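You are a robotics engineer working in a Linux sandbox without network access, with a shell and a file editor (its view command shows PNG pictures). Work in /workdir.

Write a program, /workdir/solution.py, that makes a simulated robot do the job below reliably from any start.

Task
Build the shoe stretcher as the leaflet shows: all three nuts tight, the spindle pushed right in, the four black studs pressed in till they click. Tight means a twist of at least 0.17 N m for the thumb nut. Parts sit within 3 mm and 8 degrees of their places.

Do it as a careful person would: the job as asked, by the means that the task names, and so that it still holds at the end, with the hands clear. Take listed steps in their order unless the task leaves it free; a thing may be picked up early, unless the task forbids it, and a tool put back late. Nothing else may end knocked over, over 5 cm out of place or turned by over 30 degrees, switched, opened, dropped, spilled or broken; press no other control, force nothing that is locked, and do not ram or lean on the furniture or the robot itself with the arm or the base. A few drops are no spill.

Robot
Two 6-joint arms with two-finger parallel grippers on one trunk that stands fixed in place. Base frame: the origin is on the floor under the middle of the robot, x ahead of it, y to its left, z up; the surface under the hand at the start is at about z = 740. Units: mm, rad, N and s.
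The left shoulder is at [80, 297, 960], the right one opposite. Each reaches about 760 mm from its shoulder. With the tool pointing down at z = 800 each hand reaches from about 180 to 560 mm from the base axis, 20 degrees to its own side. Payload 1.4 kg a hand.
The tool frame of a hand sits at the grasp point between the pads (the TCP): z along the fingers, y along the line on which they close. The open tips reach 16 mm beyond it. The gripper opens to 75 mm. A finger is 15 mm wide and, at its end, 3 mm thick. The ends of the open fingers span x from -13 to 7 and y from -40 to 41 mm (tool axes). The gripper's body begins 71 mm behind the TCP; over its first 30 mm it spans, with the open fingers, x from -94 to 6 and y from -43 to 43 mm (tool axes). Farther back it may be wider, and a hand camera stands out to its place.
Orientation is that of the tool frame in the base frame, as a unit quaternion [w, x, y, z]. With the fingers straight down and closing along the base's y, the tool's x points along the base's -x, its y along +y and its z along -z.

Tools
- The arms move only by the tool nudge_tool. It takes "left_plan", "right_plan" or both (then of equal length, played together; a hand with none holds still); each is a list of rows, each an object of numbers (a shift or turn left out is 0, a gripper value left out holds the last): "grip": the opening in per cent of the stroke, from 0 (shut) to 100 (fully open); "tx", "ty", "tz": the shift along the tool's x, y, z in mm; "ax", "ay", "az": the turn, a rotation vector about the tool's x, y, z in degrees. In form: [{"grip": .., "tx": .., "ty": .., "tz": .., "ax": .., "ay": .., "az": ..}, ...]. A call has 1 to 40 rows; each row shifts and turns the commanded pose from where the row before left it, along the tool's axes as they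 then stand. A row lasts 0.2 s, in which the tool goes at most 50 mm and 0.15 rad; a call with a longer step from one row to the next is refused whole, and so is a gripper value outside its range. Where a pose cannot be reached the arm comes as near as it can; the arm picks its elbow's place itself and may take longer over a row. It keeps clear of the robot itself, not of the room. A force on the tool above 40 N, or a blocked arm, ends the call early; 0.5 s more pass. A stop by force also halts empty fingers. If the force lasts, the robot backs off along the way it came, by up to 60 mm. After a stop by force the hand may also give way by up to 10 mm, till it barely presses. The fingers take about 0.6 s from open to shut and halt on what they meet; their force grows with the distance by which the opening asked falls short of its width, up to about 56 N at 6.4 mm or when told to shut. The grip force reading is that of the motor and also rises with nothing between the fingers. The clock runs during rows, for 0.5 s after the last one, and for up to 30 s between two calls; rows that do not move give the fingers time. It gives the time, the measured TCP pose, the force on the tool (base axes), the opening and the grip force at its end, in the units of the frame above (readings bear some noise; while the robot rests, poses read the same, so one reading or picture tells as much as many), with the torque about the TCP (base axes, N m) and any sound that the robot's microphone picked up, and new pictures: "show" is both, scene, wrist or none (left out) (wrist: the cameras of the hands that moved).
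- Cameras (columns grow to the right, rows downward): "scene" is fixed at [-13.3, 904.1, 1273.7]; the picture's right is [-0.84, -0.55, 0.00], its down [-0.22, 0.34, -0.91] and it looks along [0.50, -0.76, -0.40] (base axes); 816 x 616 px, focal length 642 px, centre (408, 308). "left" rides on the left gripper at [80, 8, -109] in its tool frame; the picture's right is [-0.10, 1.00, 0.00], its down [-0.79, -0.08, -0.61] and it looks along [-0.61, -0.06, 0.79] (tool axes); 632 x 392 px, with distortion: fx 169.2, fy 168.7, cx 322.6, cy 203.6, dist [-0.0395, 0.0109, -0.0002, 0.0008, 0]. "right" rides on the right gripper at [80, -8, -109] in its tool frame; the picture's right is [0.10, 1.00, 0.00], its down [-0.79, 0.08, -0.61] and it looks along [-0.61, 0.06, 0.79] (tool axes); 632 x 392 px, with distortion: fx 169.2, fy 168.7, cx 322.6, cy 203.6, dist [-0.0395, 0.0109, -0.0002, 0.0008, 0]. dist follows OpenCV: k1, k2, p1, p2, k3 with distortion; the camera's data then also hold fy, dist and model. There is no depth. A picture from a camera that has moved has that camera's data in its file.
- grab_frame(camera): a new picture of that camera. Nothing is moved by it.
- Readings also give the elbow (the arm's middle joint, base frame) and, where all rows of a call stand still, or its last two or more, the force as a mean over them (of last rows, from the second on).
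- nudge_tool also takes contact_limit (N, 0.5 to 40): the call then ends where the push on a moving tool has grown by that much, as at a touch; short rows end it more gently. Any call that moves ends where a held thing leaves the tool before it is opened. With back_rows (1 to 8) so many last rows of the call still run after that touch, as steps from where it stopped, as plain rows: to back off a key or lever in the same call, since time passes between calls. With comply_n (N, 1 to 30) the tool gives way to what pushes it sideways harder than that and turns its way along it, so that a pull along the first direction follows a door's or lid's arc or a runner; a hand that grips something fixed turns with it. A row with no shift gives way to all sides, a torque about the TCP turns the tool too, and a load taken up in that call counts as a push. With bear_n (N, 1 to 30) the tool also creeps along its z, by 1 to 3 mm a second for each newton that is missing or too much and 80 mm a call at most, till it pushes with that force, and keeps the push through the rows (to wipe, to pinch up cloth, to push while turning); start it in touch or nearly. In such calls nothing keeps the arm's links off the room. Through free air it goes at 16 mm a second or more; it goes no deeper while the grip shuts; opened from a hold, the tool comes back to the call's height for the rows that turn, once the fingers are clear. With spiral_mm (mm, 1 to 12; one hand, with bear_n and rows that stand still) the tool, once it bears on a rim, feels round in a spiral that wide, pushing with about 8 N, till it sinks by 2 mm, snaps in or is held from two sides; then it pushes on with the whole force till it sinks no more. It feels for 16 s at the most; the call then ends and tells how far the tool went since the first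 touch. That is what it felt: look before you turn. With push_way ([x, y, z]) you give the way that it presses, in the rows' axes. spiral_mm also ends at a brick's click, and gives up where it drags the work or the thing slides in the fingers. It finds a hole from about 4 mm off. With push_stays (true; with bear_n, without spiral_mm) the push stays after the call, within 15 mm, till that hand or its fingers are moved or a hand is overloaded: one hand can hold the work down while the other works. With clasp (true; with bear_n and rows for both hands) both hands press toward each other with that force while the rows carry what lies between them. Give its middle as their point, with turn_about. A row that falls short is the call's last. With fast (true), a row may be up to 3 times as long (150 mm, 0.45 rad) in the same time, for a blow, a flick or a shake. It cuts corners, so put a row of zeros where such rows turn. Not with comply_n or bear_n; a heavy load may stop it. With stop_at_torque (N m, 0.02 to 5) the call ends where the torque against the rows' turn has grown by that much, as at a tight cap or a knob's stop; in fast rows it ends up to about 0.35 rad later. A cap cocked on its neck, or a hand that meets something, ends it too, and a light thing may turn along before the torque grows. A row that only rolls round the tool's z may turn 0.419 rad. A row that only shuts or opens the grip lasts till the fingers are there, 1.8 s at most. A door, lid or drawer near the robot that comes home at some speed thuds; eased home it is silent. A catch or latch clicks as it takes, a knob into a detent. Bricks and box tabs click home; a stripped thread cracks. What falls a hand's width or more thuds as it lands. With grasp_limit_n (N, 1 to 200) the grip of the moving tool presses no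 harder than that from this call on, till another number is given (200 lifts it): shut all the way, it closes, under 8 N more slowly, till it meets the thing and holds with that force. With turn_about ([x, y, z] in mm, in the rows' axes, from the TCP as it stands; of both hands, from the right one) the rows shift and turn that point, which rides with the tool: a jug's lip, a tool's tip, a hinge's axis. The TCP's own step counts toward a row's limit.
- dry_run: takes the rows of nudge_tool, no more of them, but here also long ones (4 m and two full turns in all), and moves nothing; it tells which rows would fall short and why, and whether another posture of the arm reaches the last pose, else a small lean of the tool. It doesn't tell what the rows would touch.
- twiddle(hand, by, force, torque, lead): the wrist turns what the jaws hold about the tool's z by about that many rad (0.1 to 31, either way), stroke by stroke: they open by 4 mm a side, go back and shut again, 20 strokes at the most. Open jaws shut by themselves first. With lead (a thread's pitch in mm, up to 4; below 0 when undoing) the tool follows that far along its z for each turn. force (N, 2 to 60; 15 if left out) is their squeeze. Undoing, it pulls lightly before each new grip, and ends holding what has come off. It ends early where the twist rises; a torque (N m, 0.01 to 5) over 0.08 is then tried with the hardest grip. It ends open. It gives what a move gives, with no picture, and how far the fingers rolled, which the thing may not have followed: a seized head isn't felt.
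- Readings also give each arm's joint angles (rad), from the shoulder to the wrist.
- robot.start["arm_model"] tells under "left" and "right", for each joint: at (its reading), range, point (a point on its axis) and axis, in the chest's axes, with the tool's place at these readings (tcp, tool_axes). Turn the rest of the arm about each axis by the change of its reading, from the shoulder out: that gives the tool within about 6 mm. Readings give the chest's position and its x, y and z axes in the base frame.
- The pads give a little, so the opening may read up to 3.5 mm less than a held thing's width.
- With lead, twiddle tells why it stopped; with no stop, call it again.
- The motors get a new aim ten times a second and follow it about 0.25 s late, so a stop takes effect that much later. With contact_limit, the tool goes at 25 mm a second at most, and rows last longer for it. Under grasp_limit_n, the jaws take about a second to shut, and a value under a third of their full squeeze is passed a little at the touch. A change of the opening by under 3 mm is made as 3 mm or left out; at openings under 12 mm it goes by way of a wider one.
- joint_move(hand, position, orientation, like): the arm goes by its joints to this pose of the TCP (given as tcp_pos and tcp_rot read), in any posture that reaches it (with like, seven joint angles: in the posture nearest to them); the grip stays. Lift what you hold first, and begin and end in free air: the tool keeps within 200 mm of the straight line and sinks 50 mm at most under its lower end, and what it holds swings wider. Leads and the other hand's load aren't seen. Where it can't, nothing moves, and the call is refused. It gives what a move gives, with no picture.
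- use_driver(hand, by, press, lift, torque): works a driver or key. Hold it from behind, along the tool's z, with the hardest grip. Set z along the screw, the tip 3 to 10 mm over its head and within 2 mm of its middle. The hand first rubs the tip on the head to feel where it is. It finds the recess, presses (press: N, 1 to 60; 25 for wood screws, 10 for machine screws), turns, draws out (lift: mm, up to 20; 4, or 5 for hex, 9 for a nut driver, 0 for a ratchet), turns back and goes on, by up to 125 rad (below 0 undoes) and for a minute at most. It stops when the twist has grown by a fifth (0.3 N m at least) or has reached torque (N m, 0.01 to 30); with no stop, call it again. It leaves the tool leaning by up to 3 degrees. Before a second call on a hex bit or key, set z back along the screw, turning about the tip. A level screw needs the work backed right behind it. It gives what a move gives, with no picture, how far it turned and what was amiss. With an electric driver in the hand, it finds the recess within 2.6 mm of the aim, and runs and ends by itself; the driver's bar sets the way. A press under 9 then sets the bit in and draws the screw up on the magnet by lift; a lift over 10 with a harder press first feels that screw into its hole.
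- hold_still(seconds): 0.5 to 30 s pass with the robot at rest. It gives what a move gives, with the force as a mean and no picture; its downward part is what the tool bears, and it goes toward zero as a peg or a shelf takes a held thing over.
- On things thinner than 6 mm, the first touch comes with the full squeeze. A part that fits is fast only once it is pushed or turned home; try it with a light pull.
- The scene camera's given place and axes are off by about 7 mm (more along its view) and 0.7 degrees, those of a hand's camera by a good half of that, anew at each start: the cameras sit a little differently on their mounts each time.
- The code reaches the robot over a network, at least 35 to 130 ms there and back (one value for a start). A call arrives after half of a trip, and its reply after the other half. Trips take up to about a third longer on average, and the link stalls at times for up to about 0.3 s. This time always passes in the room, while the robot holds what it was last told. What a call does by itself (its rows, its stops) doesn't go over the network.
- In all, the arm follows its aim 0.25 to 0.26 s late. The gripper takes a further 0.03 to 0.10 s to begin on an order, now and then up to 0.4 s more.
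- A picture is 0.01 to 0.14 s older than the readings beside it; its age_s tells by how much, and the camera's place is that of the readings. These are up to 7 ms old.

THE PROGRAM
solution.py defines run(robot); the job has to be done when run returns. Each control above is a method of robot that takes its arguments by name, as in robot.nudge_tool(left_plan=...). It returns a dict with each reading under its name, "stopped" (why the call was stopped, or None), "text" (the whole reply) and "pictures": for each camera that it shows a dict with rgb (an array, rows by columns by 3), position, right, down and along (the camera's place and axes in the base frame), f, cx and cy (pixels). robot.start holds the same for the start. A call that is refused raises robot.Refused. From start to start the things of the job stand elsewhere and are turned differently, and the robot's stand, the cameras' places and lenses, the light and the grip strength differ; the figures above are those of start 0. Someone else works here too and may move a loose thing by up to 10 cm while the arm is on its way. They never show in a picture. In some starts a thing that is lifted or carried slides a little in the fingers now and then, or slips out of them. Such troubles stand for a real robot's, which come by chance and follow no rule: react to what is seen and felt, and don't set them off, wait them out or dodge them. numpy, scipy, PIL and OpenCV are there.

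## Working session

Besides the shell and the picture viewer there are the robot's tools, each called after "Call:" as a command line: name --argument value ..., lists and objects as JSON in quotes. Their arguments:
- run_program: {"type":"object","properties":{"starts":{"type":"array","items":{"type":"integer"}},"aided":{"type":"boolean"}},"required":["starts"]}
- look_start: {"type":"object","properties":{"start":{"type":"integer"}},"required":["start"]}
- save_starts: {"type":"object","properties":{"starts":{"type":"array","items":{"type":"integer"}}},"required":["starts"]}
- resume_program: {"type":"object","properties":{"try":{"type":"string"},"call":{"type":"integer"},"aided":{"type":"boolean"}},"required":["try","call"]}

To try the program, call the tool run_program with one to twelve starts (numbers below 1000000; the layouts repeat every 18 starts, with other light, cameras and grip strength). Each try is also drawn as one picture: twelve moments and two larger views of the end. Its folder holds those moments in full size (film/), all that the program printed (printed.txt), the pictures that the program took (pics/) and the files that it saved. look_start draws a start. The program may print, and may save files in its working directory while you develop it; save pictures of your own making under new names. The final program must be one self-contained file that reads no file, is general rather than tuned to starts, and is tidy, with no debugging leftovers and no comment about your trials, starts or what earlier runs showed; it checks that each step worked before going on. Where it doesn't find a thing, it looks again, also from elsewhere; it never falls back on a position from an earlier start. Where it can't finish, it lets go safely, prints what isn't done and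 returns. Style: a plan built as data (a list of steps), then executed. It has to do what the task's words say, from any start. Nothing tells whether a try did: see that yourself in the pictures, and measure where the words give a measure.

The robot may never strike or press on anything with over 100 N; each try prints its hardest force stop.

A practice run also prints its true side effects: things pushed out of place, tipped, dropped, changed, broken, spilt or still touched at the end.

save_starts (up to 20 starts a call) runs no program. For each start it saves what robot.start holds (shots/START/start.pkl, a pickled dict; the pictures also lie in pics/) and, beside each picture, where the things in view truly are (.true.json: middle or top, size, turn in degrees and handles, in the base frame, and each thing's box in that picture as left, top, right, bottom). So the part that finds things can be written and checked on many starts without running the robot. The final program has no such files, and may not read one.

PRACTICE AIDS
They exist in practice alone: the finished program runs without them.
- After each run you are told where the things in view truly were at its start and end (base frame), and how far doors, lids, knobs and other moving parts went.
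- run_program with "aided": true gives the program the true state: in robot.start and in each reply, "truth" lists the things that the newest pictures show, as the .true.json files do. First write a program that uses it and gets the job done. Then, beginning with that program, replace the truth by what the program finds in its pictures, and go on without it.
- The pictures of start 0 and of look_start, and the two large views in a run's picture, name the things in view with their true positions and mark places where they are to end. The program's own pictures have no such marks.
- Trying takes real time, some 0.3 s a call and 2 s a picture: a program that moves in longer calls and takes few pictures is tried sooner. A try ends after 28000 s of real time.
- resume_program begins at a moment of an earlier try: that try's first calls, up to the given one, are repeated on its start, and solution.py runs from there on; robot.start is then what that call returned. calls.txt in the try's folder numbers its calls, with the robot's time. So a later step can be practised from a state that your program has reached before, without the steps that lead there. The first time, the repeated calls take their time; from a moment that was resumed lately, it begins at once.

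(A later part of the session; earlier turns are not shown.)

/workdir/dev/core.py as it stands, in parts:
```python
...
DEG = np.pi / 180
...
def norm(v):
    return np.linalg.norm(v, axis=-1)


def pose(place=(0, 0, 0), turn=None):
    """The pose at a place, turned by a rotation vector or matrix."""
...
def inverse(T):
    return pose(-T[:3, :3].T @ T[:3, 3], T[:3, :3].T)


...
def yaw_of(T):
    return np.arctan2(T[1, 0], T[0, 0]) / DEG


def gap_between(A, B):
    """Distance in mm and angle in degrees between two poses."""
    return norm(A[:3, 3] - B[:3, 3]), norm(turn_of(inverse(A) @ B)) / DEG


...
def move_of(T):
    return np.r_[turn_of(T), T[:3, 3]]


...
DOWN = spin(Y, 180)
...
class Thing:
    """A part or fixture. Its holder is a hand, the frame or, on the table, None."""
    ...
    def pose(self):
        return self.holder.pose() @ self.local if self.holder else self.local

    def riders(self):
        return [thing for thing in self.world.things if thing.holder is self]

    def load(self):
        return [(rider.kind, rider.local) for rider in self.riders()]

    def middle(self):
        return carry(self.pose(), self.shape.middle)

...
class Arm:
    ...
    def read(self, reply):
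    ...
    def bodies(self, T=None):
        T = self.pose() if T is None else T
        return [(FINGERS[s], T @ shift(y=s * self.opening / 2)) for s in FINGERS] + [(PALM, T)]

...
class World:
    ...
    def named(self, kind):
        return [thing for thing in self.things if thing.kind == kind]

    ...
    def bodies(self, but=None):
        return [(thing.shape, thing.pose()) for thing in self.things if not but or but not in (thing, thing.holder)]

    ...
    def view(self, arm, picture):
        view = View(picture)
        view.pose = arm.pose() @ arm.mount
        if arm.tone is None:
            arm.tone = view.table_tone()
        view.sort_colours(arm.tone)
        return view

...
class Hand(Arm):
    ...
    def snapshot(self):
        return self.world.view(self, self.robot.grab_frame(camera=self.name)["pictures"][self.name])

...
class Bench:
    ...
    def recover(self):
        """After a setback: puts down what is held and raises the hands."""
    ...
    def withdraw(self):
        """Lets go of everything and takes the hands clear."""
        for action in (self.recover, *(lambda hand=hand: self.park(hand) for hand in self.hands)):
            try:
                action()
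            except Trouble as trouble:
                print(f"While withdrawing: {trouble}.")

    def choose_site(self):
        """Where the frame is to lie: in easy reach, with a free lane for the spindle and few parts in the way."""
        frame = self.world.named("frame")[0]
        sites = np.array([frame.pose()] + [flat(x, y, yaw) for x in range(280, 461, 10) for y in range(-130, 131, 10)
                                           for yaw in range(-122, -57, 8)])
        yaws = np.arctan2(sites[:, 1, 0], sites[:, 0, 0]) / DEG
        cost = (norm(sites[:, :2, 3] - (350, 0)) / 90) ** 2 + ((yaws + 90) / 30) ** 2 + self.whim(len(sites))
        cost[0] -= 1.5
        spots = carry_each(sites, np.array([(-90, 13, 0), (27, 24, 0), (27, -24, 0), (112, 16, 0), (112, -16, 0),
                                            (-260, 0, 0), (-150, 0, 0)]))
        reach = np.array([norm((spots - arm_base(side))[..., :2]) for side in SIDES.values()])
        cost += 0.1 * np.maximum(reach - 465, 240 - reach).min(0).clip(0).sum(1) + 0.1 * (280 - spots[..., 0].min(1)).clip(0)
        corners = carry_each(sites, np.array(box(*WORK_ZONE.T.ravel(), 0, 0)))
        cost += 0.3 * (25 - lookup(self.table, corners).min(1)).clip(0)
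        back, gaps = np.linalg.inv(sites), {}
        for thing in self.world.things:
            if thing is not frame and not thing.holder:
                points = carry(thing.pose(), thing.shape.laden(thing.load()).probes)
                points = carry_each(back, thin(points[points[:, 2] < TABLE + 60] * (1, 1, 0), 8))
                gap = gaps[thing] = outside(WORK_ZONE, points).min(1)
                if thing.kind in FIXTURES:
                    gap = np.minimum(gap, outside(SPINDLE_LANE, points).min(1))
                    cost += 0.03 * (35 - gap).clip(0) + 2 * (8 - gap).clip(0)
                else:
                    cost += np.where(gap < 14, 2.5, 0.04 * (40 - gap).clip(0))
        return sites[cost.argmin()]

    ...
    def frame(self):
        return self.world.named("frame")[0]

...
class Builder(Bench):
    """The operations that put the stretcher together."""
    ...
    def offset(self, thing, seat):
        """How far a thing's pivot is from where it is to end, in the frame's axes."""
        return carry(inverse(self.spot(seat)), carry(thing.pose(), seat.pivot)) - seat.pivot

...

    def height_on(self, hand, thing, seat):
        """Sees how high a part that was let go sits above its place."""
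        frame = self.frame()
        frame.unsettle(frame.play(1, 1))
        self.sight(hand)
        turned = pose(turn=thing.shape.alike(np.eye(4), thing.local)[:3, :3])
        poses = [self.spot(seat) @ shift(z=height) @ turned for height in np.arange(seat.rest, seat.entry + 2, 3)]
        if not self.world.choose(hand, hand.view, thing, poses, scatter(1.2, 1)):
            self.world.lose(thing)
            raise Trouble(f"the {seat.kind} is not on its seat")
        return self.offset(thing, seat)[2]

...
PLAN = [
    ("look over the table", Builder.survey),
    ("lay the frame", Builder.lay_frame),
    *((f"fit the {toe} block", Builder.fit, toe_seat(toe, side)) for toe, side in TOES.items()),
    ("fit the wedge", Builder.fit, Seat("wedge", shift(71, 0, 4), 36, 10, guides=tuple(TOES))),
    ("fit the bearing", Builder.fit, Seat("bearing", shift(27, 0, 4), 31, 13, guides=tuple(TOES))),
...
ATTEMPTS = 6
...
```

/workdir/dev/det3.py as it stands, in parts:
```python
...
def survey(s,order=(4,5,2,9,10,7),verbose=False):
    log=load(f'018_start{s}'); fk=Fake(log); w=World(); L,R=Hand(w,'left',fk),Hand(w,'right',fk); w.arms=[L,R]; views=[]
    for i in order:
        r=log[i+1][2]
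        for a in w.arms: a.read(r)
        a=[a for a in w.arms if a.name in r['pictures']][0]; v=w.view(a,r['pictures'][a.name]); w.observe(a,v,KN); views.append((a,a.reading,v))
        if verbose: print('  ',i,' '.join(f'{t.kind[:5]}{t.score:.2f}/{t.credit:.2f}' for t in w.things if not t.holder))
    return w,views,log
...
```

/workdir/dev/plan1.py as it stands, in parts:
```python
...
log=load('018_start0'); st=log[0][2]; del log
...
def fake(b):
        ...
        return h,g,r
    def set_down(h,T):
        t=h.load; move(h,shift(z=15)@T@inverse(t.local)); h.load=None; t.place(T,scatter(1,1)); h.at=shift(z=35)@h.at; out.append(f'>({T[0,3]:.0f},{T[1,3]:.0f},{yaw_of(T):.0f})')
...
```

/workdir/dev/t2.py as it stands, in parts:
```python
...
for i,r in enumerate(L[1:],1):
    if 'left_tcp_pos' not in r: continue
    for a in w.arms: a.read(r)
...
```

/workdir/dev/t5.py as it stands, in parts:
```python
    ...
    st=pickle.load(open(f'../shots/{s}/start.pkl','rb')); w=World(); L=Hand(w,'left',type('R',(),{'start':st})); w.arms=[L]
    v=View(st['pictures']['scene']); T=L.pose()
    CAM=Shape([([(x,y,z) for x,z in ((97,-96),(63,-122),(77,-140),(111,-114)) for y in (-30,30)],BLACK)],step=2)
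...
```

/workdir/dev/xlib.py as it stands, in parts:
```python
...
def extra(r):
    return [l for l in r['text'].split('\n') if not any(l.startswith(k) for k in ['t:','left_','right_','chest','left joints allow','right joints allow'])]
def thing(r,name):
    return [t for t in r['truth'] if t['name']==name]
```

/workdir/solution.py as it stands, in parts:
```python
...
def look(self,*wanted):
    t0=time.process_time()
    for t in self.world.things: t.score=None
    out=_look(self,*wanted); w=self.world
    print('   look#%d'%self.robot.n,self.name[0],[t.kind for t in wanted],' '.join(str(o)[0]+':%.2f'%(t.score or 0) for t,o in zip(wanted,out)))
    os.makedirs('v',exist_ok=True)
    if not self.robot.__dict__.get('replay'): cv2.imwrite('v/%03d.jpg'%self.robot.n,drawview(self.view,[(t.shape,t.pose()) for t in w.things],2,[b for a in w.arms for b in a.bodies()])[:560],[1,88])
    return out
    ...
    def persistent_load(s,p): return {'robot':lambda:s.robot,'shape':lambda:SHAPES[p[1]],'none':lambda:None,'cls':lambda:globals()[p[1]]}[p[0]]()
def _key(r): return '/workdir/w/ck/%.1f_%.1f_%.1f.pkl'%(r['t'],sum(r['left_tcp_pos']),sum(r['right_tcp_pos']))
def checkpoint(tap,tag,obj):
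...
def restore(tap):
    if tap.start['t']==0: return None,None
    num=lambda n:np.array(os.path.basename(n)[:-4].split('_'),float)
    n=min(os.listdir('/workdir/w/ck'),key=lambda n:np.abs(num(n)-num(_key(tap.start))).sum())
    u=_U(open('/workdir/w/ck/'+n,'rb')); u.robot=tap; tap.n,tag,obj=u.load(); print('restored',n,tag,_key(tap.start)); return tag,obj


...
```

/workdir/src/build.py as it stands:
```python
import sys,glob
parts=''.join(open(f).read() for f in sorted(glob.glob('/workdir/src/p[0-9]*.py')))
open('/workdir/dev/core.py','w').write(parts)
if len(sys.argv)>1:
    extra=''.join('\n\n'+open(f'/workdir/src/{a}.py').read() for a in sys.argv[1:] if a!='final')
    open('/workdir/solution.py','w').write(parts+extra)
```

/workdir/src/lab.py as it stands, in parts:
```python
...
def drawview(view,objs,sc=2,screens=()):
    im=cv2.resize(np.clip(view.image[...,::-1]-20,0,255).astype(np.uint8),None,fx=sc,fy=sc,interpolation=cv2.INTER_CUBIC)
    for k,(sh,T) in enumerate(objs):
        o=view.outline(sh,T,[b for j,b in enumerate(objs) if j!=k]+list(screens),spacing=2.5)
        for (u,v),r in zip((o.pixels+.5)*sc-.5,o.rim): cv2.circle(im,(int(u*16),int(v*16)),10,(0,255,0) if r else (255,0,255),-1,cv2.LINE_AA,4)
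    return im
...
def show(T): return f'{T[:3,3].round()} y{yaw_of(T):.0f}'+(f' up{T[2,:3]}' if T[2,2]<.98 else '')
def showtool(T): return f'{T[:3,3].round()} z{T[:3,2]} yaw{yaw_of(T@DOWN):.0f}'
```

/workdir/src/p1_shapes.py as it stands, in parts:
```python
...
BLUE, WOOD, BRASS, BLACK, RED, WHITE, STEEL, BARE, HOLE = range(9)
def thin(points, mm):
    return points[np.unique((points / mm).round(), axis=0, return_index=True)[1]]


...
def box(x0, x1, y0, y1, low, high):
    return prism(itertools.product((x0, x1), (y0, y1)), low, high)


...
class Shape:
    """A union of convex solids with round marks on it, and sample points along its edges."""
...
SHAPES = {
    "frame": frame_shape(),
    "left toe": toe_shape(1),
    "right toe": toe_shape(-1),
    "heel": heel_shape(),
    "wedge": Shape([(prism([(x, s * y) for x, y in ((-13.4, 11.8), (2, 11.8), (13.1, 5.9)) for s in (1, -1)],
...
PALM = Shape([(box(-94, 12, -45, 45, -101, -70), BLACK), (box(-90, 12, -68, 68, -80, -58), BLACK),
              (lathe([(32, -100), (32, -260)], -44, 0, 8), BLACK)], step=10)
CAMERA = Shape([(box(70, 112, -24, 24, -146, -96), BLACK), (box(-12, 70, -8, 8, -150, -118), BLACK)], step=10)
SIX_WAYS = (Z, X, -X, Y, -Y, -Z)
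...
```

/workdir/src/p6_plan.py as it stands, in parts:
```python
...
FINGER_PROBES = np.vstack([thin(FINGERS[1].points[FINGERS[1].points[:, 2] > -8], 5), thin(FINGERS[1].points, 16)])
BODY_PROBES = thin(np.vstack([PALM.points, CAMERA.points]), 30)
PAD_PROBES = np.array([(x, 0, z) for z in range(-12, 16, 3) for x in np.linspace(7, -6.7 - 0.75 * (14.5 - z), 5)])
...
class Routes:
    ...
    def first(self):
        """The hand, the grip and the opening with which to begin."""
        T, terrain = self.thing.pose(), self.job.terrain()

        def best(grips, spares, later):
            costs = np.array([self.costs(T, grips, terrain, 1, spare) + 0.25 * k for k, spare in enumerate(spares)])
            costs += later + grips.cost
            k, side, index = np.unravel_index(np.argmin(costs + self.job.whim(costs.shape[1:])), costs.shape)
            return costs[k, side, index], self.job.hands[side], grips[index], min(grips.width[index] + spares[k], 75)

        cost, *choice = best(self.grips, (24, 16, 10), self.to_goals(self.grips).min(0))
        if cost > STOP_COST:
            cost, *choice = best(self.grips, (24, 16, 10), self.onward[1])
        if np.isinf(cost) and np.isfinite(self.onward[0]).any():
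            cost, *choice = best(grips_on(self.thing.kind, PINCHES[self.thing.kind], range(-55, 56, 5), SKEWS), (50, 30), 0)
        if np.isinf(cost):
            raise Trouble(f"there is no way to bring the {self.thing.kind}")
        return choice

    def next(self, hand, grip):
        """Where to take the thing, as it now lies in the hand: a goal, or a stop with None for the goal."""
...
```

View /workdir/w/a.png

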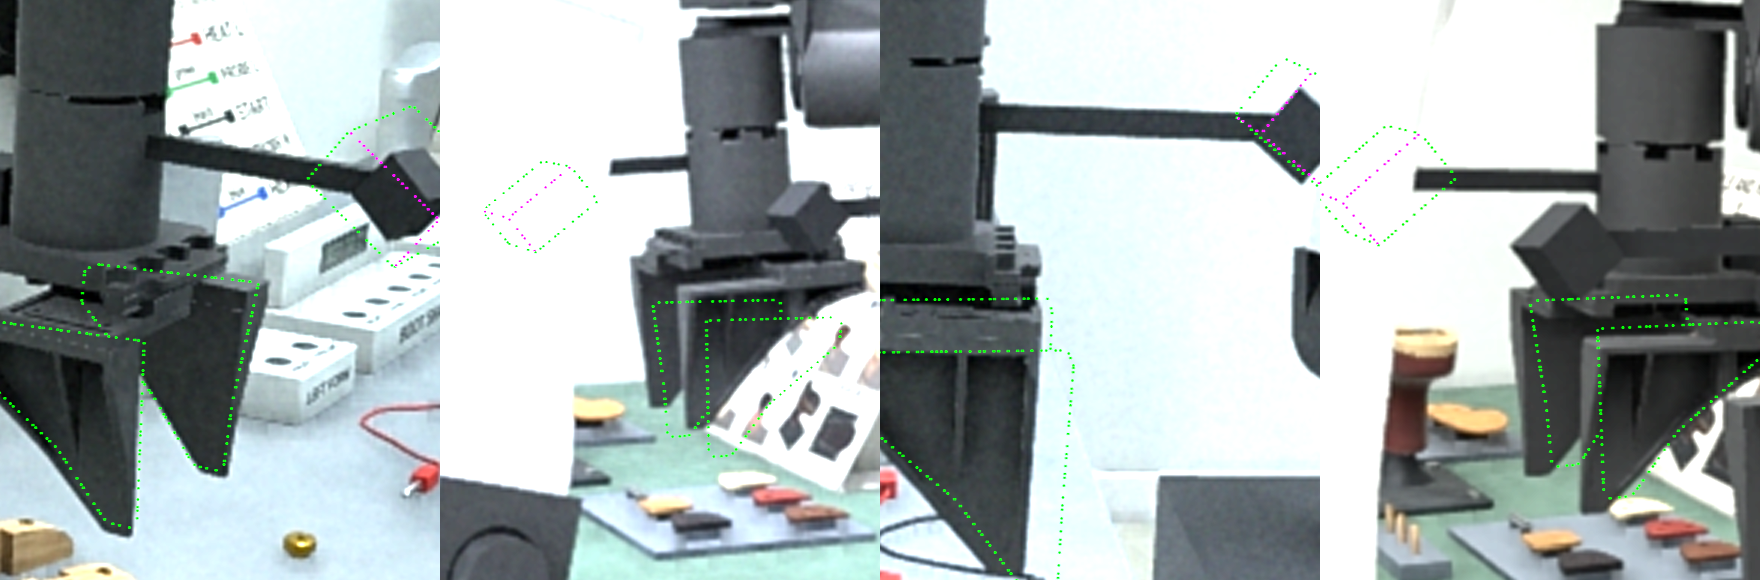

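```bash
cd /workdir/src; export OMP_NUM_THREADS=1 OPENBLAS_NUM_THREADS=1
python - <<'E'
def sub(f,old,new,n=1):
    s=open(f).read(); assert old in s,(f,old); open(f,'w').write(s.replace(old,new))
sub('p1_shapes.py','''CAMERA = Shape([(box(70, 112, -24, 24, -146, -96), BLACK), (box(-12, 70, -8, 8, -150, -118), BLACK)], step=10)''',
'''CAMERA = Shape([([(x, y, z) for x, z in ((94, -98), (66, -119), (82, -141), (110, -119)) for y in (-26, 26)], BLACK),
                (box(-12, 70, -14, 14, -142, -120), BLACK)], step=10)''')
sub('p6_plan.py','BODY_PROBES = thin(np.vstack([PALM.points, CAMERA.points]), 30)','BODY_PROBES = np.vstack([PALM.vertices, CAMERA.vertices, thin(np.vstack([PALM.points, CAMERA.points]), 36)])')
sub('p6_plan.py','range(-55, 56, 5)','range(-60, 61, 5)')
E
cat > hook.py <<'E'
TR=open('trace.txt','a',buffering=1)
def tr(*a): print(*a,file=TR)
class Tap:
    def __init__(s,robot):
        s.robot=robot; s.start=robot.start; s.Refused=robot.Refused; s.n=0; s.last=robot.start; s.truth=list(robot.start.get('truth',[])); s.replay=getattr(robot,'__dict__',{}).get('replay')
        s.f=None if s.replay else open('log.pk','wb'); s.dump('start',{},robot.start)
    def dump(s,name,k,r):
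        if s.f:
            r=dict(r); r['pictures']={c:{**p,'rgb':cv2.imencode('.png',np.asarray(p['rgb']),[16,1])[1]} for c,p in (r.get('pictures') or {}).items()}
            pickle.dump((s.n,name,k,r),s.f); s.f.flush()
    def __getattr__(s,name):
        def f(**k):
            try: r=getattr(s.robot,name)(**k)
            except s.Refused as e:
                s.n+=1; tr(f'#{s.n} REFUSED',name,e); s.dump(name,k,{'refused':str(e)}); raise
            s.n+=1; s.dump(name,k,r)
            if 'left_tcp_pos' in r: s.last=r
            if r.get('truth'): s.truth=r['truth']
            ex=[l for l in r['text'].split('\n') if l.strip() and not any(l.startswith(k) for k in ['t:','left_','right_','chest','left joints allow','right joints allow'])]
            if ex and name!='grab_frame': tr('#%d'%s.n,name,' | '.join(ex)[:200])
            return r
        return f
def N(b): return '#%d'%(b.hands[0].robot.n if hasattr(b,'hands') else b.robot.n)
def wrap(cls,name,before=None,after=None):
    old=getattr(cls,name)
    def f(s,*a,**k):
        if before: before(s,*a,**k)
        r=old(s,*a,**k)
        if after: after(s,r,*a,**k)
        return r
    setattr(cls,name,f)
def overlay(h,view):
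    w=h.world
    if os.environ.get('NOV'): return
    os.makedirs('v',exist_ok=True)
    cv2.imwrite('v/%04d.jpg'%h.robot.n,drawview(view,[(t.shape,t.pose()) for t in w.things if t.kind!='leaflet' and norm(t.middle()-view.pose[:3,3])<600],2,[b for a in w.arms for b in a.bodies()])[:560],[1,88])
def hstate(h): return f'F{h.force.round()} Mz{h.torque[2]:.2f} w{h.opening:.1f} lag{h.aim[:3,3]-h.reading[:3,3]}'
VIEWS=bool(os.environ.get('VIEWS'))
def _looked(h,r,*wanted):
    tr(N(h),' look',h.name[0],' '.join(f'{t.kind}:{str(o)[0]}{t.score:.2f}' for t,o in zip(wanted,r)))
    if VIEWS or False in r: overlay(h,h.view)
wrap(Hand,'look',after=_looked)
def _observed(w,r,arm,view,kinds,fallen=False,area=None):
    tr(N(arm),' observe',kinds if len(kinds)<5 else 'all',fallen,' '.join(f'{t.kind[:5]}{t.score:.2f}' for t in w.things if t.kind in kinds and not t.holder))
    if VIEWS or len(kinds)<5: overlay(arm,view)
wrap(World,'observe',after=_observed)
def _chose(w,r,arm,view,t,poses,doubt):
    tr(N(arm),' choose',t.kind,r,'%.2f'%t.score,'moved',move_of(inverse(poses[0])@t.pose())/np.repeat([DEG,1],3))
    if VIEWS or not r: overlay(arm,view)
wrap(World,'choose',after=_chose)
wrap(World,'lose',before=lambda w,t:tr(N(w.arms[0]),' LOST',t.kind,show(t.pose())))
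wrap(Routes,'first',after=lambda s,r:tr(N(r[0]),'plan',s.thing.kind,show(s.thing.pose()),r[0].name,showtool(s.thing.pose()@r[1].tool),'skew%.0f'%gap_between(r[1].tool,r[1].square)[1],'w%.0f o%.0f'%(r[1].width,r[2])))
wrap(Bench,'grasp',after=lambda b,r,h,t,g:tr(N(b),' grasped',t.kind,hstate(h),'off',(inverse(t.pose()@g.tool)@h.pose())[:3,3]))
wrap(Bench,'set_down',before=lambda b,h,T:tr(N(b),' set_down',h.load.kind,show(T)))
wrap(Bench,'choose_site',after=lambda b,r:tr(N(b),' site',show(r)))
wrap(Builder,'height_on',after=lambda b,r,h,t,s:tr(N(b),' rests',t.kind,b.offset(t,s),'frame',show(b.frame().pose())))
CUR={}
def _drove(h,r,aims,pace,opening=None,**k):
    b,seat=CUR.get('b'),CUR.get('seat')
    if pace<25 and seat and b.world.named('frame'):
        t=h.load or next((t for t in b.frame().riders() if t.kind==seat.kind and norm(b.offset(t,seat)[:2])<5),None)
        if t and t.kind==seat.kind and (norm(b.offset(t,seat)[:2])<15 or t.kind=='spindle'): tr(N(h),'   ',hstate(h),'off',b.offset(t,seat),'yaw%.0f'%yaw_of(h.pose()@DOWN))
wrap(Hand,'drive',after=_drove)
class _P(pickle.Pickler):
    def persistent_id(s,o):
        if isinstance(o,Tap): return ('robot',)
        if isinstance(o,Shape):
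            for k,v in SHAPES.items():
                if v is o: return ('shape',k)
        if isinstance(o,View): return ('none',)
        if isinstance(o,type) and globals().get(o.__name__) is o and o.__module__==Thing.__module__: return ('cls',o.__name__)
class _U(pickle.Unpickler):
    def persistent_load(s,p): return {'robot':lambda:s.robot,'shape':lambda:SHAPES[p[1]],'none':lambda:None,'cls':lambda:globals()[p[1]]}[p[0]]()
def _key(r): return '/workdir/w/ck/%.1f_%.1f_%.1f.pkl'%(r['t'],sum(r['left_tcp_pos']),sum(r['right_tcp_pos']))
def unpack(tap,name):
    u=_U(open(name,'rb')); u.robot=tap; tap.n,number,attempt,b=u.load(); return number,attempt,b
def carry_out(builder,name,operation,*details,first=0):
    tap=builder.hands[0].robot; CUR.update(b=builder,seat=details[0] if details else None)
    for builder.setbacks in range(first,ATTEMPTS):
        number=[s[0] for s in PLAN].index(name)
        tr(f'=== #{tap.n} t{tap.last["t"]:.0f} cpu{time.process_time():.0f}',name,builder.setbacks)
        if not tap.replay:
            os.makedirs('ck',exist_ok=True)
            for fn in (_key(tap.last),'ck/%04d.pkl'%tap.n):
                with open(fn,'wb') as f: _P(f).dump((tap.n,number,builder.setbacks,builder))
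        try:
            if builder.setbacks: builder.recover()
            operation(builder,*details); return True
        except Trouble as trouble:
            tr(N(builder),'SETBACK',trouble); print(N(builder),name,':',trouble)
    return False
def run(robot,ck=None):
    tap=Tap(robot); number=attempt=0
    if not ck and tap.start['t']:
        num=lambda n:np.array(os.path.basename(n)[:-4].split('_'),float)
        ck='/workdir/w/ck/'+min(os.listdir('/workdir/w/ck'),key=lambda n:np.abs(num(n)-num(_key(tap.start))).sum()); print('restored',ck[14:],_key(tap.start)[14:])
    if ck: number,attempt,builder=unpack(tap,ck)
    else: builder=Builder(tap)
    for step in PLAN[number:STOP_AT]:
        if not carry_out(builder,*step,first=attempt): print('NOT DONE from',step[0]); break
        attempt=0
    else: print('ALL DONE')
    builder.withdraw(); print('t',tap.last['t'],'calls',tap.n,'cpu',round(time.process_time()))
STOP_AT=None
E
rm -f /workdir/w/ck/*; python build.py lab hook; cd ../dev; python plan1.py 7 | cut -c1-250
```

```text
7 12s frame:r15 >(360,-10,-90) right:r0 left :r18~23 >(449,-260,90) left :r0 wedge:l15 >(470,-40,120) wedge:r0 beari:l55~15 >(370,220,30) beari:l0 heel:r15 link:l0 nut:r0 s200 nut:r0 s200 nut:r0 s200 spind:l15 stud:r0 stud:r0 stud:r0 stud:r0
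```

Call:
run_program --starts '[2]' --aided true

```text
start 2: the program ran to its end; ended at 365 s after 218 calls; force stops 0; side effects: none; picture: runs/019_start2/film.png
truly, at the start (base frame, mm): stretcher frame middle [317.0, -83.0, 766.0], turned -145.0 degrees; left toe block middle [466.0, -279.0, 758.0], turned -94.0 degrees; right toe block middle [398.0, -293.0, 758.0], turned -94.0 degrees; brass bearing middle [231.0, 43.0, 755.0], turned -143.0 degrees; wedge middle [252.0, 250.0, 760.0], turned 16.0 degrees; heel block middle [307.0, 354.0, 757.0], turned -64.0 degrees; link plate middle [412.0, 89.0, 760.0], turned 7.0 degrees; spindle middle [463.0, 175.0, 764.0], turned -83.0 degrees; pressure stud middle [199.0, -232.0, 758.0], turned -66.0 degrees; pressure stud middle [214.0, -265.0, 758.0], turned -66.0 degrees; pressure stud middle [228.0, -298.0, 758.0], turned -66.0 degrees; pressure stud middle [243.0, -330.0, 758.0], turned -66.0 degrees; thumb nut middle [329.0, -205.0, 747.0], turned -92.0 degrees; thumb nut middle [337.0, -253.0, 747.0], turned -27.0 degrees; thumb nut middle [332.0, -363.0, 747.0], turned -6.0 degrees; plug block middle [221.0, -281.0, 747.0], turned -66.0 degrees
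truly, at the end (base frame, mm): stretcher frame middle [315.0, -4.0, 766.0], turned -82.0 degrees; left toe block middle [347.0, -80.0, 762.0], turned -83.0 degrees; right toe block middle [305.0, -85.0, 762.0], turned -82.0 degrees; brass bearing middle [231.0, 43.0, 755.0], turned -143.0 degrees; wedge middle [526.0, 255.0, 760.0], turned 60.0 degrees; heel block middle [307.0, 354.0, 757.0], turned -64.0 degrees; link plate middle [412.0, 89.0, 760.0], turned 7.0 degrees; spindle middle [463.0, 175.0, 764.0], turned -83.0 degrees; pressure stud middle [214.0, -265.0, 758.0], turned -66.0 degrees; pressure stud middle [228.0, -298.0, 758.0], turned -66.0 degrees; pressure stud middle [243.0, -330.0, 758.0], turned -66.0 degrees; thumb nut middle [329.0, -205.0, 747.0], turned -92.0 degrees; thumb nut middle [337.0, -253.0, 747.0], turned -27.0 degrees; thumb nut middle [332.0, -363.0, 747.0], turned -6.0 degrees; black plug middle [212.0, -598.0, 746.0], turned -90.0 degrees; red plug middle [302.0, -590.0, 747.0], turned -90.0 degrees
#139 fit the wedge : the wedge did not go in
#183 fit the wedge : the wedge did not go in
#194 fit the wedge : the fingers did not get down beside the wedge
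#201 fit the wedge : the fingers did not get down beside the wedge
#208 fit the wedge : the fingers did not get down beside the wedge
#215 fit the wedge : the fingers did not get down beside the wedge
NOT DONE from fit the wedge
t 365.2 calls 218 cpu 48
```

```bash
cd /workdir; cut -c1-170 runs/019_start2/trace.txt | head -175
```

```text
=== #0 t0 cpu2 look over the table 0
#3  observe all False board0.00 right0.00 left 0.00 nut0.00 nut0.00
#5  observe all False board0.74 right0.00 left 0.00 nut0.00 nut0.00
#7  observe all False board0.70 nut0.67 nut0.00 left 0.00 heel0.00 right0.00 beari0.00
#10  observe all False board0.61 nut0.00 nut0.00 left 0.84 heel0.89 right0.89 beari0.95
#12  observe all False board0.00 nut0.00 nut0.00 left 0.80 heel0.00 right0.81 beari0.00
#14  observe all False board0.76 nut0.84 nut0.94 left 0.73 heel0.00 right0.80 beari0.93 rack0.00 nut0.00
#17  observe ['frame', 'wedge'] False frame0.00
#20  observe ['wedge'] False 
#23  observe ['wedge'] False 
#26  observe ['wedge'] False 
#29  observe ['wedge'] False 
#31  observe ['wedge'] False 
#33  observe ['wedge'] False 
#35  observe ['wedge'] False wedge0.00
=== #35 t87 cpu26 lay the frame 0
#35  site [320.   0. 740.] y-82
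#35 plan frame [320. -83. 740.] y-145 left [298. -98. 790.] z[-0.  0. -1.] yaw-145 skew0 w54 o75
#37  look l frame:T0.71
#39  look l frame:T0.72
#41  grasped frame F[ 1. -1.  2.] Mz0.02 w53.1 lag[-0.6 -0.7 -2.9] off [ 0.3  0.3 -1.3]
#43  look l 
#43  choose frame True 0.76 moved [-0.1  0.2 -0.2  0.3 -0.  -0.5]
#43  set_down frame [320.   0. 740.] y-82
#45  look l frame:T0.75
#49  look l frame:T0.77
=== #49 t109 cpu28 fit the right toe block 0
#49 plan right toe [ 401. -293.  740.] y-95 right [ 406. -235.  779.] z[ 0.  0. -1.] yaw85 skew0 w22 o46
#52  look r right toe:T0.90
#52  observe ['heel', 'left toe', 'right toe'] False left 0.83 heel0.00 right0.90
#54  look r right toe:T0.88
#56  grasped right toe F[1. 0. 3.] Mz-0.02 w21.5 lag[-0.1  0.1 -3.6] off [-0.4  0.3 -2.1]
#58  look r 
#58  choose right toe True 0.82 moved [ 3.4 -0.7  3.   1.1  4.4 -1. ]
#60  look r frame:T0.78 right toe:T0.86
#61     F[-0.  1.  1.] Mz0.01 w21.5 lag[-0.1 -1.  -1.5] off [-1.1  0.3 53.5] yaw95
#62  look r frame:T0.76 right toe:T0.86
#63     F[-0.  0.  0.] Mz-0.01 w21.5 lag[-0.  -1.5 -1.2] off [-0.6  0.1 41.2] yaw95
#64     F[-1. -0.  4.] Mz-0.04 w21.5 lag[-0.2 -1.2 -8.5] off [-1.3  0.4 33.7] yaw95
#65     F[-1.  1.  4.] Mz-0.01 w21.5 lag[-0.5 -0.3 -7. ] off [-0.8  0.9 33.7] yaw95
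#66     F[1. 1. 4.] Mz-0.02 w21.5 lag[-0.2 -0.3 -7. ] off [-0.4 -0.5 33.7] yaw94
#67     F[-0. -0.  3.] Mz0.05 w21.5 lag[ 0.2 -1.2 -7. ] off [-0.9  0.9 33.7] yaw94
#68     F[1. 1. 2.] Mz0.03 w21.5 lag[-0.1 -0.7 -7.4] off [-2.  -0.  34.1] yaw95
#69     F[ 1.  0. -1.] Mz-0.02 w21.5 lag[ 0.7 -0.3  4.6] off [ 0.8 -1.6 35.5] yaw95
#70  look r frame:T0.76 right toe:T0.85
#71     F[ 1. -0. -1.] Mz-0.05 w21.5 lag[-1.5 -1.6 -2.5] off [-0.6  0.9 29.6] yaw95
#72     F[ 0. -0. -0.] Mz-0.02 w21.5 lag[-0.3 -0.6 -1.2] off [-0.6  0.  14.9] yaw95
#73     F[-0. -1.  1.] Mz0.01 w21.5 lag[ 0.  -0.9 -1.6] off [-1.1 -0.1  0.5] yaw95
#74     F[-0. -0.  2.] Mz0.02 w21.5 lag[ 0.1 -0.9 -4.6] off [-1.1  0.  -0.4] yaw94
#77  look r frame:T0.78
#77  choose right toe True 0.87 moved [-0.  -0.1  0.  -0.4  0.1  0.3]
#77  rests right toe [-0.4  0.   0.2] frame [318.  -3. 740.] y-82
=== #77 t152 cpu34 fit the left toe block 0
#77 plan left toe [ 470. -278.  740.] y-94 right [ 474. -221.  778.] z[ 0.  0. -1.] yaw86 skew0 w22 o46
#79  look r left toe:T0.89
#81  look r left toe:T0.89
#83  grasped left toe F[0. 0. 1.] Mz0.03 w22.0 lag[-1.7 -1.7 -1.9] off [-0.4 -1.3 -0.3]
#85  look r 
#85  choose left toe True 0.87 moved [-1.9 -0.3 -2.   1.1 -3.   0.5]
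#87  look r frame:T0.79 left toe:T0.81
#88     F[ 1. -1. -1.] Mz0.00 w22.0 lag[ 1.1 -1.5  0.5] off [-1.9 -1.  51.4] yaw100
#89  look r frame:T0.80 left toe:T0.75
#90     F[-2.  0.  4.] Mz0.01 w22.0 lag[ 1.7 -2.3 -6.8] off [-1.6 -0.8 46.7] yaw100
#91     F[-0. -2. -0.] Mz-0.02 w22.0 lag[ 1.1 -0.4 -0.9] off [-1.1 -0.7 40.5] yaw100
#92     F[2. 3. 5.] Mz0.01 w22.0 lag[ 0.5 -0.3 -9.1] off [-0.8 -0.4 33.6] yaw100
#93     F[-0. -1.  4.] Mz0.01 w22.0 lag[ 0.9 -0.6 -7. ] off [-1.3 -0.5 33.6] yaw100
#94     F[1. 1. 0.] Mz0.01 w22.0 lag[ 0.2 -0.9 -1.7] off [-1.  -0.8 28.3] yaw100
#95     F[-2. -1.  0.] Mz-0.02 w22.0 lag[ 0.4 -0.2 -1.4] off [-0.3 -0.4 13.7] yaw100
#96     F[ 1. -0.  1.] Mz0.00 w22.0 lag[ 0.6 -0.7 -2.4] off [-0.9 -0.5  0.1] yaw100
#97     F[-1. -1.  2.] Mz-0.03 w22.0 lag[ 0.7 -0.9 -4.8] off [-1.1 -0.6 -0.2] yaw100
#100  look r frame:T0.73
#100  choose left toe True 0.90 moved [ 0.4  0.1 -0.1 -0.4 -0.3  0.1]
#100  rests left toe [-0.4 -0.2  0.3] frame [318.  -3. 740.] y-82
=== #100 t183 cpu38 fit the wedge 0
#100 plan wedge [254. 251. 740.] y16 left [250. 249. 784.] z[ 0. -0. -1.] yaw16 skew0 w24 o48
#103  look l wedge:T0.88
#105  look l wedge:T0.90
#107  grasped wedge F[ 0. -1.  2.] Mz0.04 w22.9 lag[-0.8 -1.1 -0.5] off [ 0.  -0.5  1.1]
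#109  look l 
#109  choose wedge False 0.33 moved [ 0.   0.1 -0.1 -0.   0.5  1.1]
#111  look l frame:T0.77 wedge:T0.81
#112     F[ 0.  1. -0.] Mz-0.02 w22.9 lag[-0.2  0.7 -1.9] off [ 0.9  0.5 42.9] yaw-82
#113  look l frame:T0.78 wedge:T0.82
#114     F[ 2. -3.  5.] Mz0.00 w22.9 lag[ 0.3  0.6 -6.4] off [-0.  -0.1 35.4] yaw-82
#115     F[ 2. -2.  4.] Mz-0.06 w22.9 lag[-0.7  0.3 -6.7] off [ 0.2  1.1 35.1] yaw-81
#116     F[ 1. -2.  2.] Mz0.01 w22.9 lag[-1.2  0.1 -7.4] off [ 0.6  0.5 35.5] yaw-82
#117     F[ 1. -4.  4.] Mz-0.01 w22.9 lag[-0.6  0.2 -7.1] off [ 1.2  1.6 35.6] yaw-82
#118     F[ 1. -1.  3.] Mz-0.07 w22.9 lag[-1.8 -0.3 -6.9] off [-1.2  1.7 35.5] yaw-81
#119     F[-2.  1. -1.] Mz-0.01 w22.9 lag[-1.2 -0.6  0.7] off [ 0.5  0.7 40.8] yaw-81
#120  look l frame:T0.78 wedge:T0.81
#121     F[ 3. -3.  3.] Mz-0.02 w22.9 lag[-1.5 -0.4 -6.6] off [ 0.8  0.8 35.1] yaw-81
#122     F[ 1. -2.  3.] Mz-0.01 w22.9 lag[-0.8 -0.6 -7. ] off [-1.   2.1 35. ] yaw-82
#123     F[ 2. -2.  4.] Mz-0.01 w22.9 lag[-2.1  0.5 -7.3] off [ 0.3  0.8 35.4] yaw-82
#124     F[ 2. -2.  4.] Mz0.02 w22.9 lag[-2.4  0.6 -6.3] off [ 2.4  2.8 34.7] yaw-81
#125     F[ 3. -5.  3.] Mz-0.02 w22.9 lag[-1.4  1.5 -7.5] off [ 0.1  1.9 35.1] yaw-81
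#126     F[ 1. -1. -0.] Mz0.03 w22.9 lag[-2.3  0.1  1.8] off [ 1.   0.9 39.3] yaw-82
#127  look l frame:T0.78 wedge:T0.81
#128     F[0. 0. 2.] Mz0.00 w22.9 lag[-3.3  0.8 -6.8] off [ 2.2  1.5 35. ] yaw-83
#129     F[ 1. -2.  3.] Mz0.00 w22.9 lag[-2.6  1.  -6.8] off [ 2.3  4.2 34.9] yaw-82
#130     F[ 0. -1.  3.] Mz0.01 w22.9 lag[-2.8  1.9 -7.1] off [ 1.   1.5 35.1] yaw-80
#131     F[ 2. -2.  2.] Mz-0.01 w22.9 lag[-3.   1.1 -6.6] off [ 3.7  2.5 34.8] yaw-82
#132     F[-2.  3.  4.] Mz0.00 w22.9 lag[-2.   1.5 -6.8] off [ 0.7  3.3 34.6] yaw-83
#133     F[ 0.  1. -1.] Mz0.01 w22.9 lag[-2.8  0.7  1. ] off [ 0.6  0.6 39.5] yaw-81
#134  look l frame:T0.78 wedge:T0.82
#135     F[-0.  1.  3.] Mz-0.01 w22.9 lag[-3.2  1.  -7.2] off [ 1.3  0.8 34.8] yaw-81
#136     F[ 1. -3.  5.] Mz-0.01 w22.9 lag[-3.6  2.4 -6.6] off [ 4.8  4.6 34.4] yaw-80
#137     F[-4.  4.  2.] Mz0.04 w22.9 lag[-3.2  0.8 -7.8] off [-0.9  3.  35.1] yaw-82
#138     F[ 2. -3.  3.] Mz-0.02 w22.9 lag[-3.9  1.8 -7. ] off [ 4.2  2.1 35.1] yaw-83
#139     F[ 3. -6.  2.] Mz-0.02 w22.9 lag[-3.2  3.  -7. ] off [ 3.5  5.2 35.1] yaw-80
#139 SETBACK the wedge did not go in
=== #139 t253 cpu42 fit the wedge 1
#139  set_down wedge [530. 260. 740.] y60
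#141  look l wedge:T0.89
#145  look l wedge:T0.93
#145 plan wedge [533. 259. 740.] y60 left [530. 255. 784.] z[ 0.  0. -1.] yaw60 skew0 w24 o48
#147  look l wedge:T0.93
#149  look l wedge:T0.92
#151  grasped wedge F[ 3. -0.  1.] Mz-0.01 w23.2 lag[-3.1  1.  -3.6] off [-0.6 -1.5 -1.9]
#153  look l 
#153  choose wedge True 0.88 moved [-0.1 -0.6  0.3 -0.4  0.  -1.5]
#155  look l frame:T0.79 wedge:T0.87
#156     F[ 0. -1.  0.] Mz-0.01 w23.2 lag[-2.5  2.6 -2.5] off [ 2.9  2.1 43.4] yaw-82
#157  look l frame:T0.79 wedge:T0.86
#158     F[ 0. -2.  3.] Mz0.02 w23.2 lag[-3.1  3.6 -6.2] off [ 2.3  1.2 35.1] yaw-82
#159     F[ 1. -2.  3.] Mz0.04 w23.2 lag[-2.9  2.8 -7. ] off [ 2.9  2.8 35.1] yaw-82
#160     F[ 3. -5.  2.] Mz-0.02 w23.2 lag[-2.5  2.6 -7. ] off [ 3.1  1.3 35.1] yaw-83
#161     F[ 0. -2.  3.] Mz0.00 w23.2 lag[-3.2  2.9 -6.7] off [ 4.   3.7 34.8] yaw-83
#162     F[1. 0. 3.] Mz-0.03 w23.2 lag[-3.   2.7 -7.2] off [ 2.1  2.3 35. ] yaw-82
#163     F[ 0. -1. -1.] Mz-0.03 w23.2 lag[-3.5  2.2 -0.4] off [ 3.7  2.4 41.4] yaw-82
#164  look l frame:T0.78 wedge:T0.87
#165     F[ 0. -0.  2.] Mz-0.02 w23.2 lag[-3.7  2.8 -6.8] off [ 4.4  2.7 34.8] yaw-81
#166     F[0. 1. 3.] Mz-0.01 w23.2 lag[-2.2  2.3 -6.9] off [ 2.2  3.2 34.6] yaw-83
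#167     F[ 2. -3.  3.] Mz-0.01 w23.2 lag[-3.2  2.3 -7.3] off [ 1.9  1.5 34.8] yaw-83
#168     F[ 2. -3.  4.] Mz-0.01 w23.2 lag[-3.4  2.9 -6.8] off [ 4.8  3.4 34.6] yaw-81
#169     F[ 2. -4.  3.] Mz-0.01 w23.2 lag[-0.4  2.4 -7.4] off [ 0.7  0.6 34.9] yaw-82
#170     F[-4.  6. -1.] Mz0.02 w23.2 lag[-4.   0.9 -0.6] off [ 1.8  2.2 41.4] yaw-83
#171  look l frame:T0.77 wedge:T0.86
#172     F[ 2. -2.  1.] Mz0.02 w23.2 lag[-2.7  1.8 -7.2] off [ 2.6  0.7 34.9] yaw-83
#173     F[ 3. -6.  2.] Mz0.01 w23.2 lag[-2.7  2.9 -7.3] off [ 3.6  4.  35.1] yaw-82
#174     F[ 2. -3.  2.] Mz0.02 w23.2 lag[-1.3  2.2 -7.3] off [ 0.4 -0.1 35.3] yaw-81
#175     F[ 2. -5.  2.] Mz-0.01 w23.2 lag[-2.7  3.7 -6.8] off [ 6.   1.7 35. ] yaw-82
#176     F[ 2. -3.  3.] Mz0.00 w23.2 lag[-0.7  2.6 -7. ] off [ 1.3  2.  34.9] yaw-83
#177     F[-1.  2. -0.] Mz-0.03 w23.2 lag[-2.7  2.   0.4] off [ 1.8  0.2 40.5] yaw-82
#178  look l frame:T0.76 wedge:T0.86
#179     F[ 2. -2.  2.] Mz-0.02 w23.2 lag[-3.   2.2 -6.5] off [ 2.2  0.6 34.5] yaw-82
#180     F[ 3. -7.  3.] Mz-0.04 w23.2 lag[-1.9  3.7 -7.4] off [ 5.9  2.8 34.9] yaw-81
#181     F[ 2. -6.  2.] Mz0.00 w23.2 lag[-1.3  2.6 -7.3] off [ 0.4  0.9 35.2] yaw-83
#182     F[0. 0. 2.] Mz-0.05 w23.2 lag[-2.8  2.7 -6.4] off [ 4.6  0.8 34.6] yaw-83
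#183     F[ 0. -1.  2.] Mz-0.01 w23.2 lag[-1.4  5.3 -7. ] off [ 5.4  3.  34.5] yaw-81
#183 SETBACK the wedge did not go in
=== #183 t326 cpu46 fit the wedge 2
#183  set_down wedge [530. 260. 740.] y60
#185  look l wedge:T0.88
#189  look l wedge:T0.93
#189 plan wedge [531. 257. 740.] y60 left [528. 253. 784.] z[ 0.  0. -1.] yaw60 skew0 w24 o48
#191  look l wedge:T0.93
#193  look l wedge:T0.93
#194 SETBACK the fingers did not get down beside the wedge
=== #194 t340 cpu47 fit the wedge 3
#196 plan wedge [531. 256. 740.] y60 left [527. 250. 784.] z[ 0.1  0.2 -1. ] yaw60 skew0 w24 o48
#198  look l wedge:T0.95
#200  look l wedge:T0.91
#201 SETBACK the fingers did not get down beside the wedge
=== #201 t346 cpu47 fit the wedge 4
#203 plan wedge [531. 258. 740.] y60 left [527. 251. 784.] z[ 0.1  0.2 -1. ] yaw60 skew0 w24 o48
#205  look l wedge:T0.93
#207  look l wedge:T0.94
#208 SETBACK the fingers did not get down beside the wedge
=== #208 t353 cpu47 fit the wedge 5
#210 plan wedge [531. 257. 740.] y60 left [528. 253. 784.] z[ 0.  0. -1.] yaw60 skew0 w24 o48
#212  look l wedge:T0.92
#214  look l wedge:T0.93
#215 SETBACK the fingers did not get down beside the wedge
```

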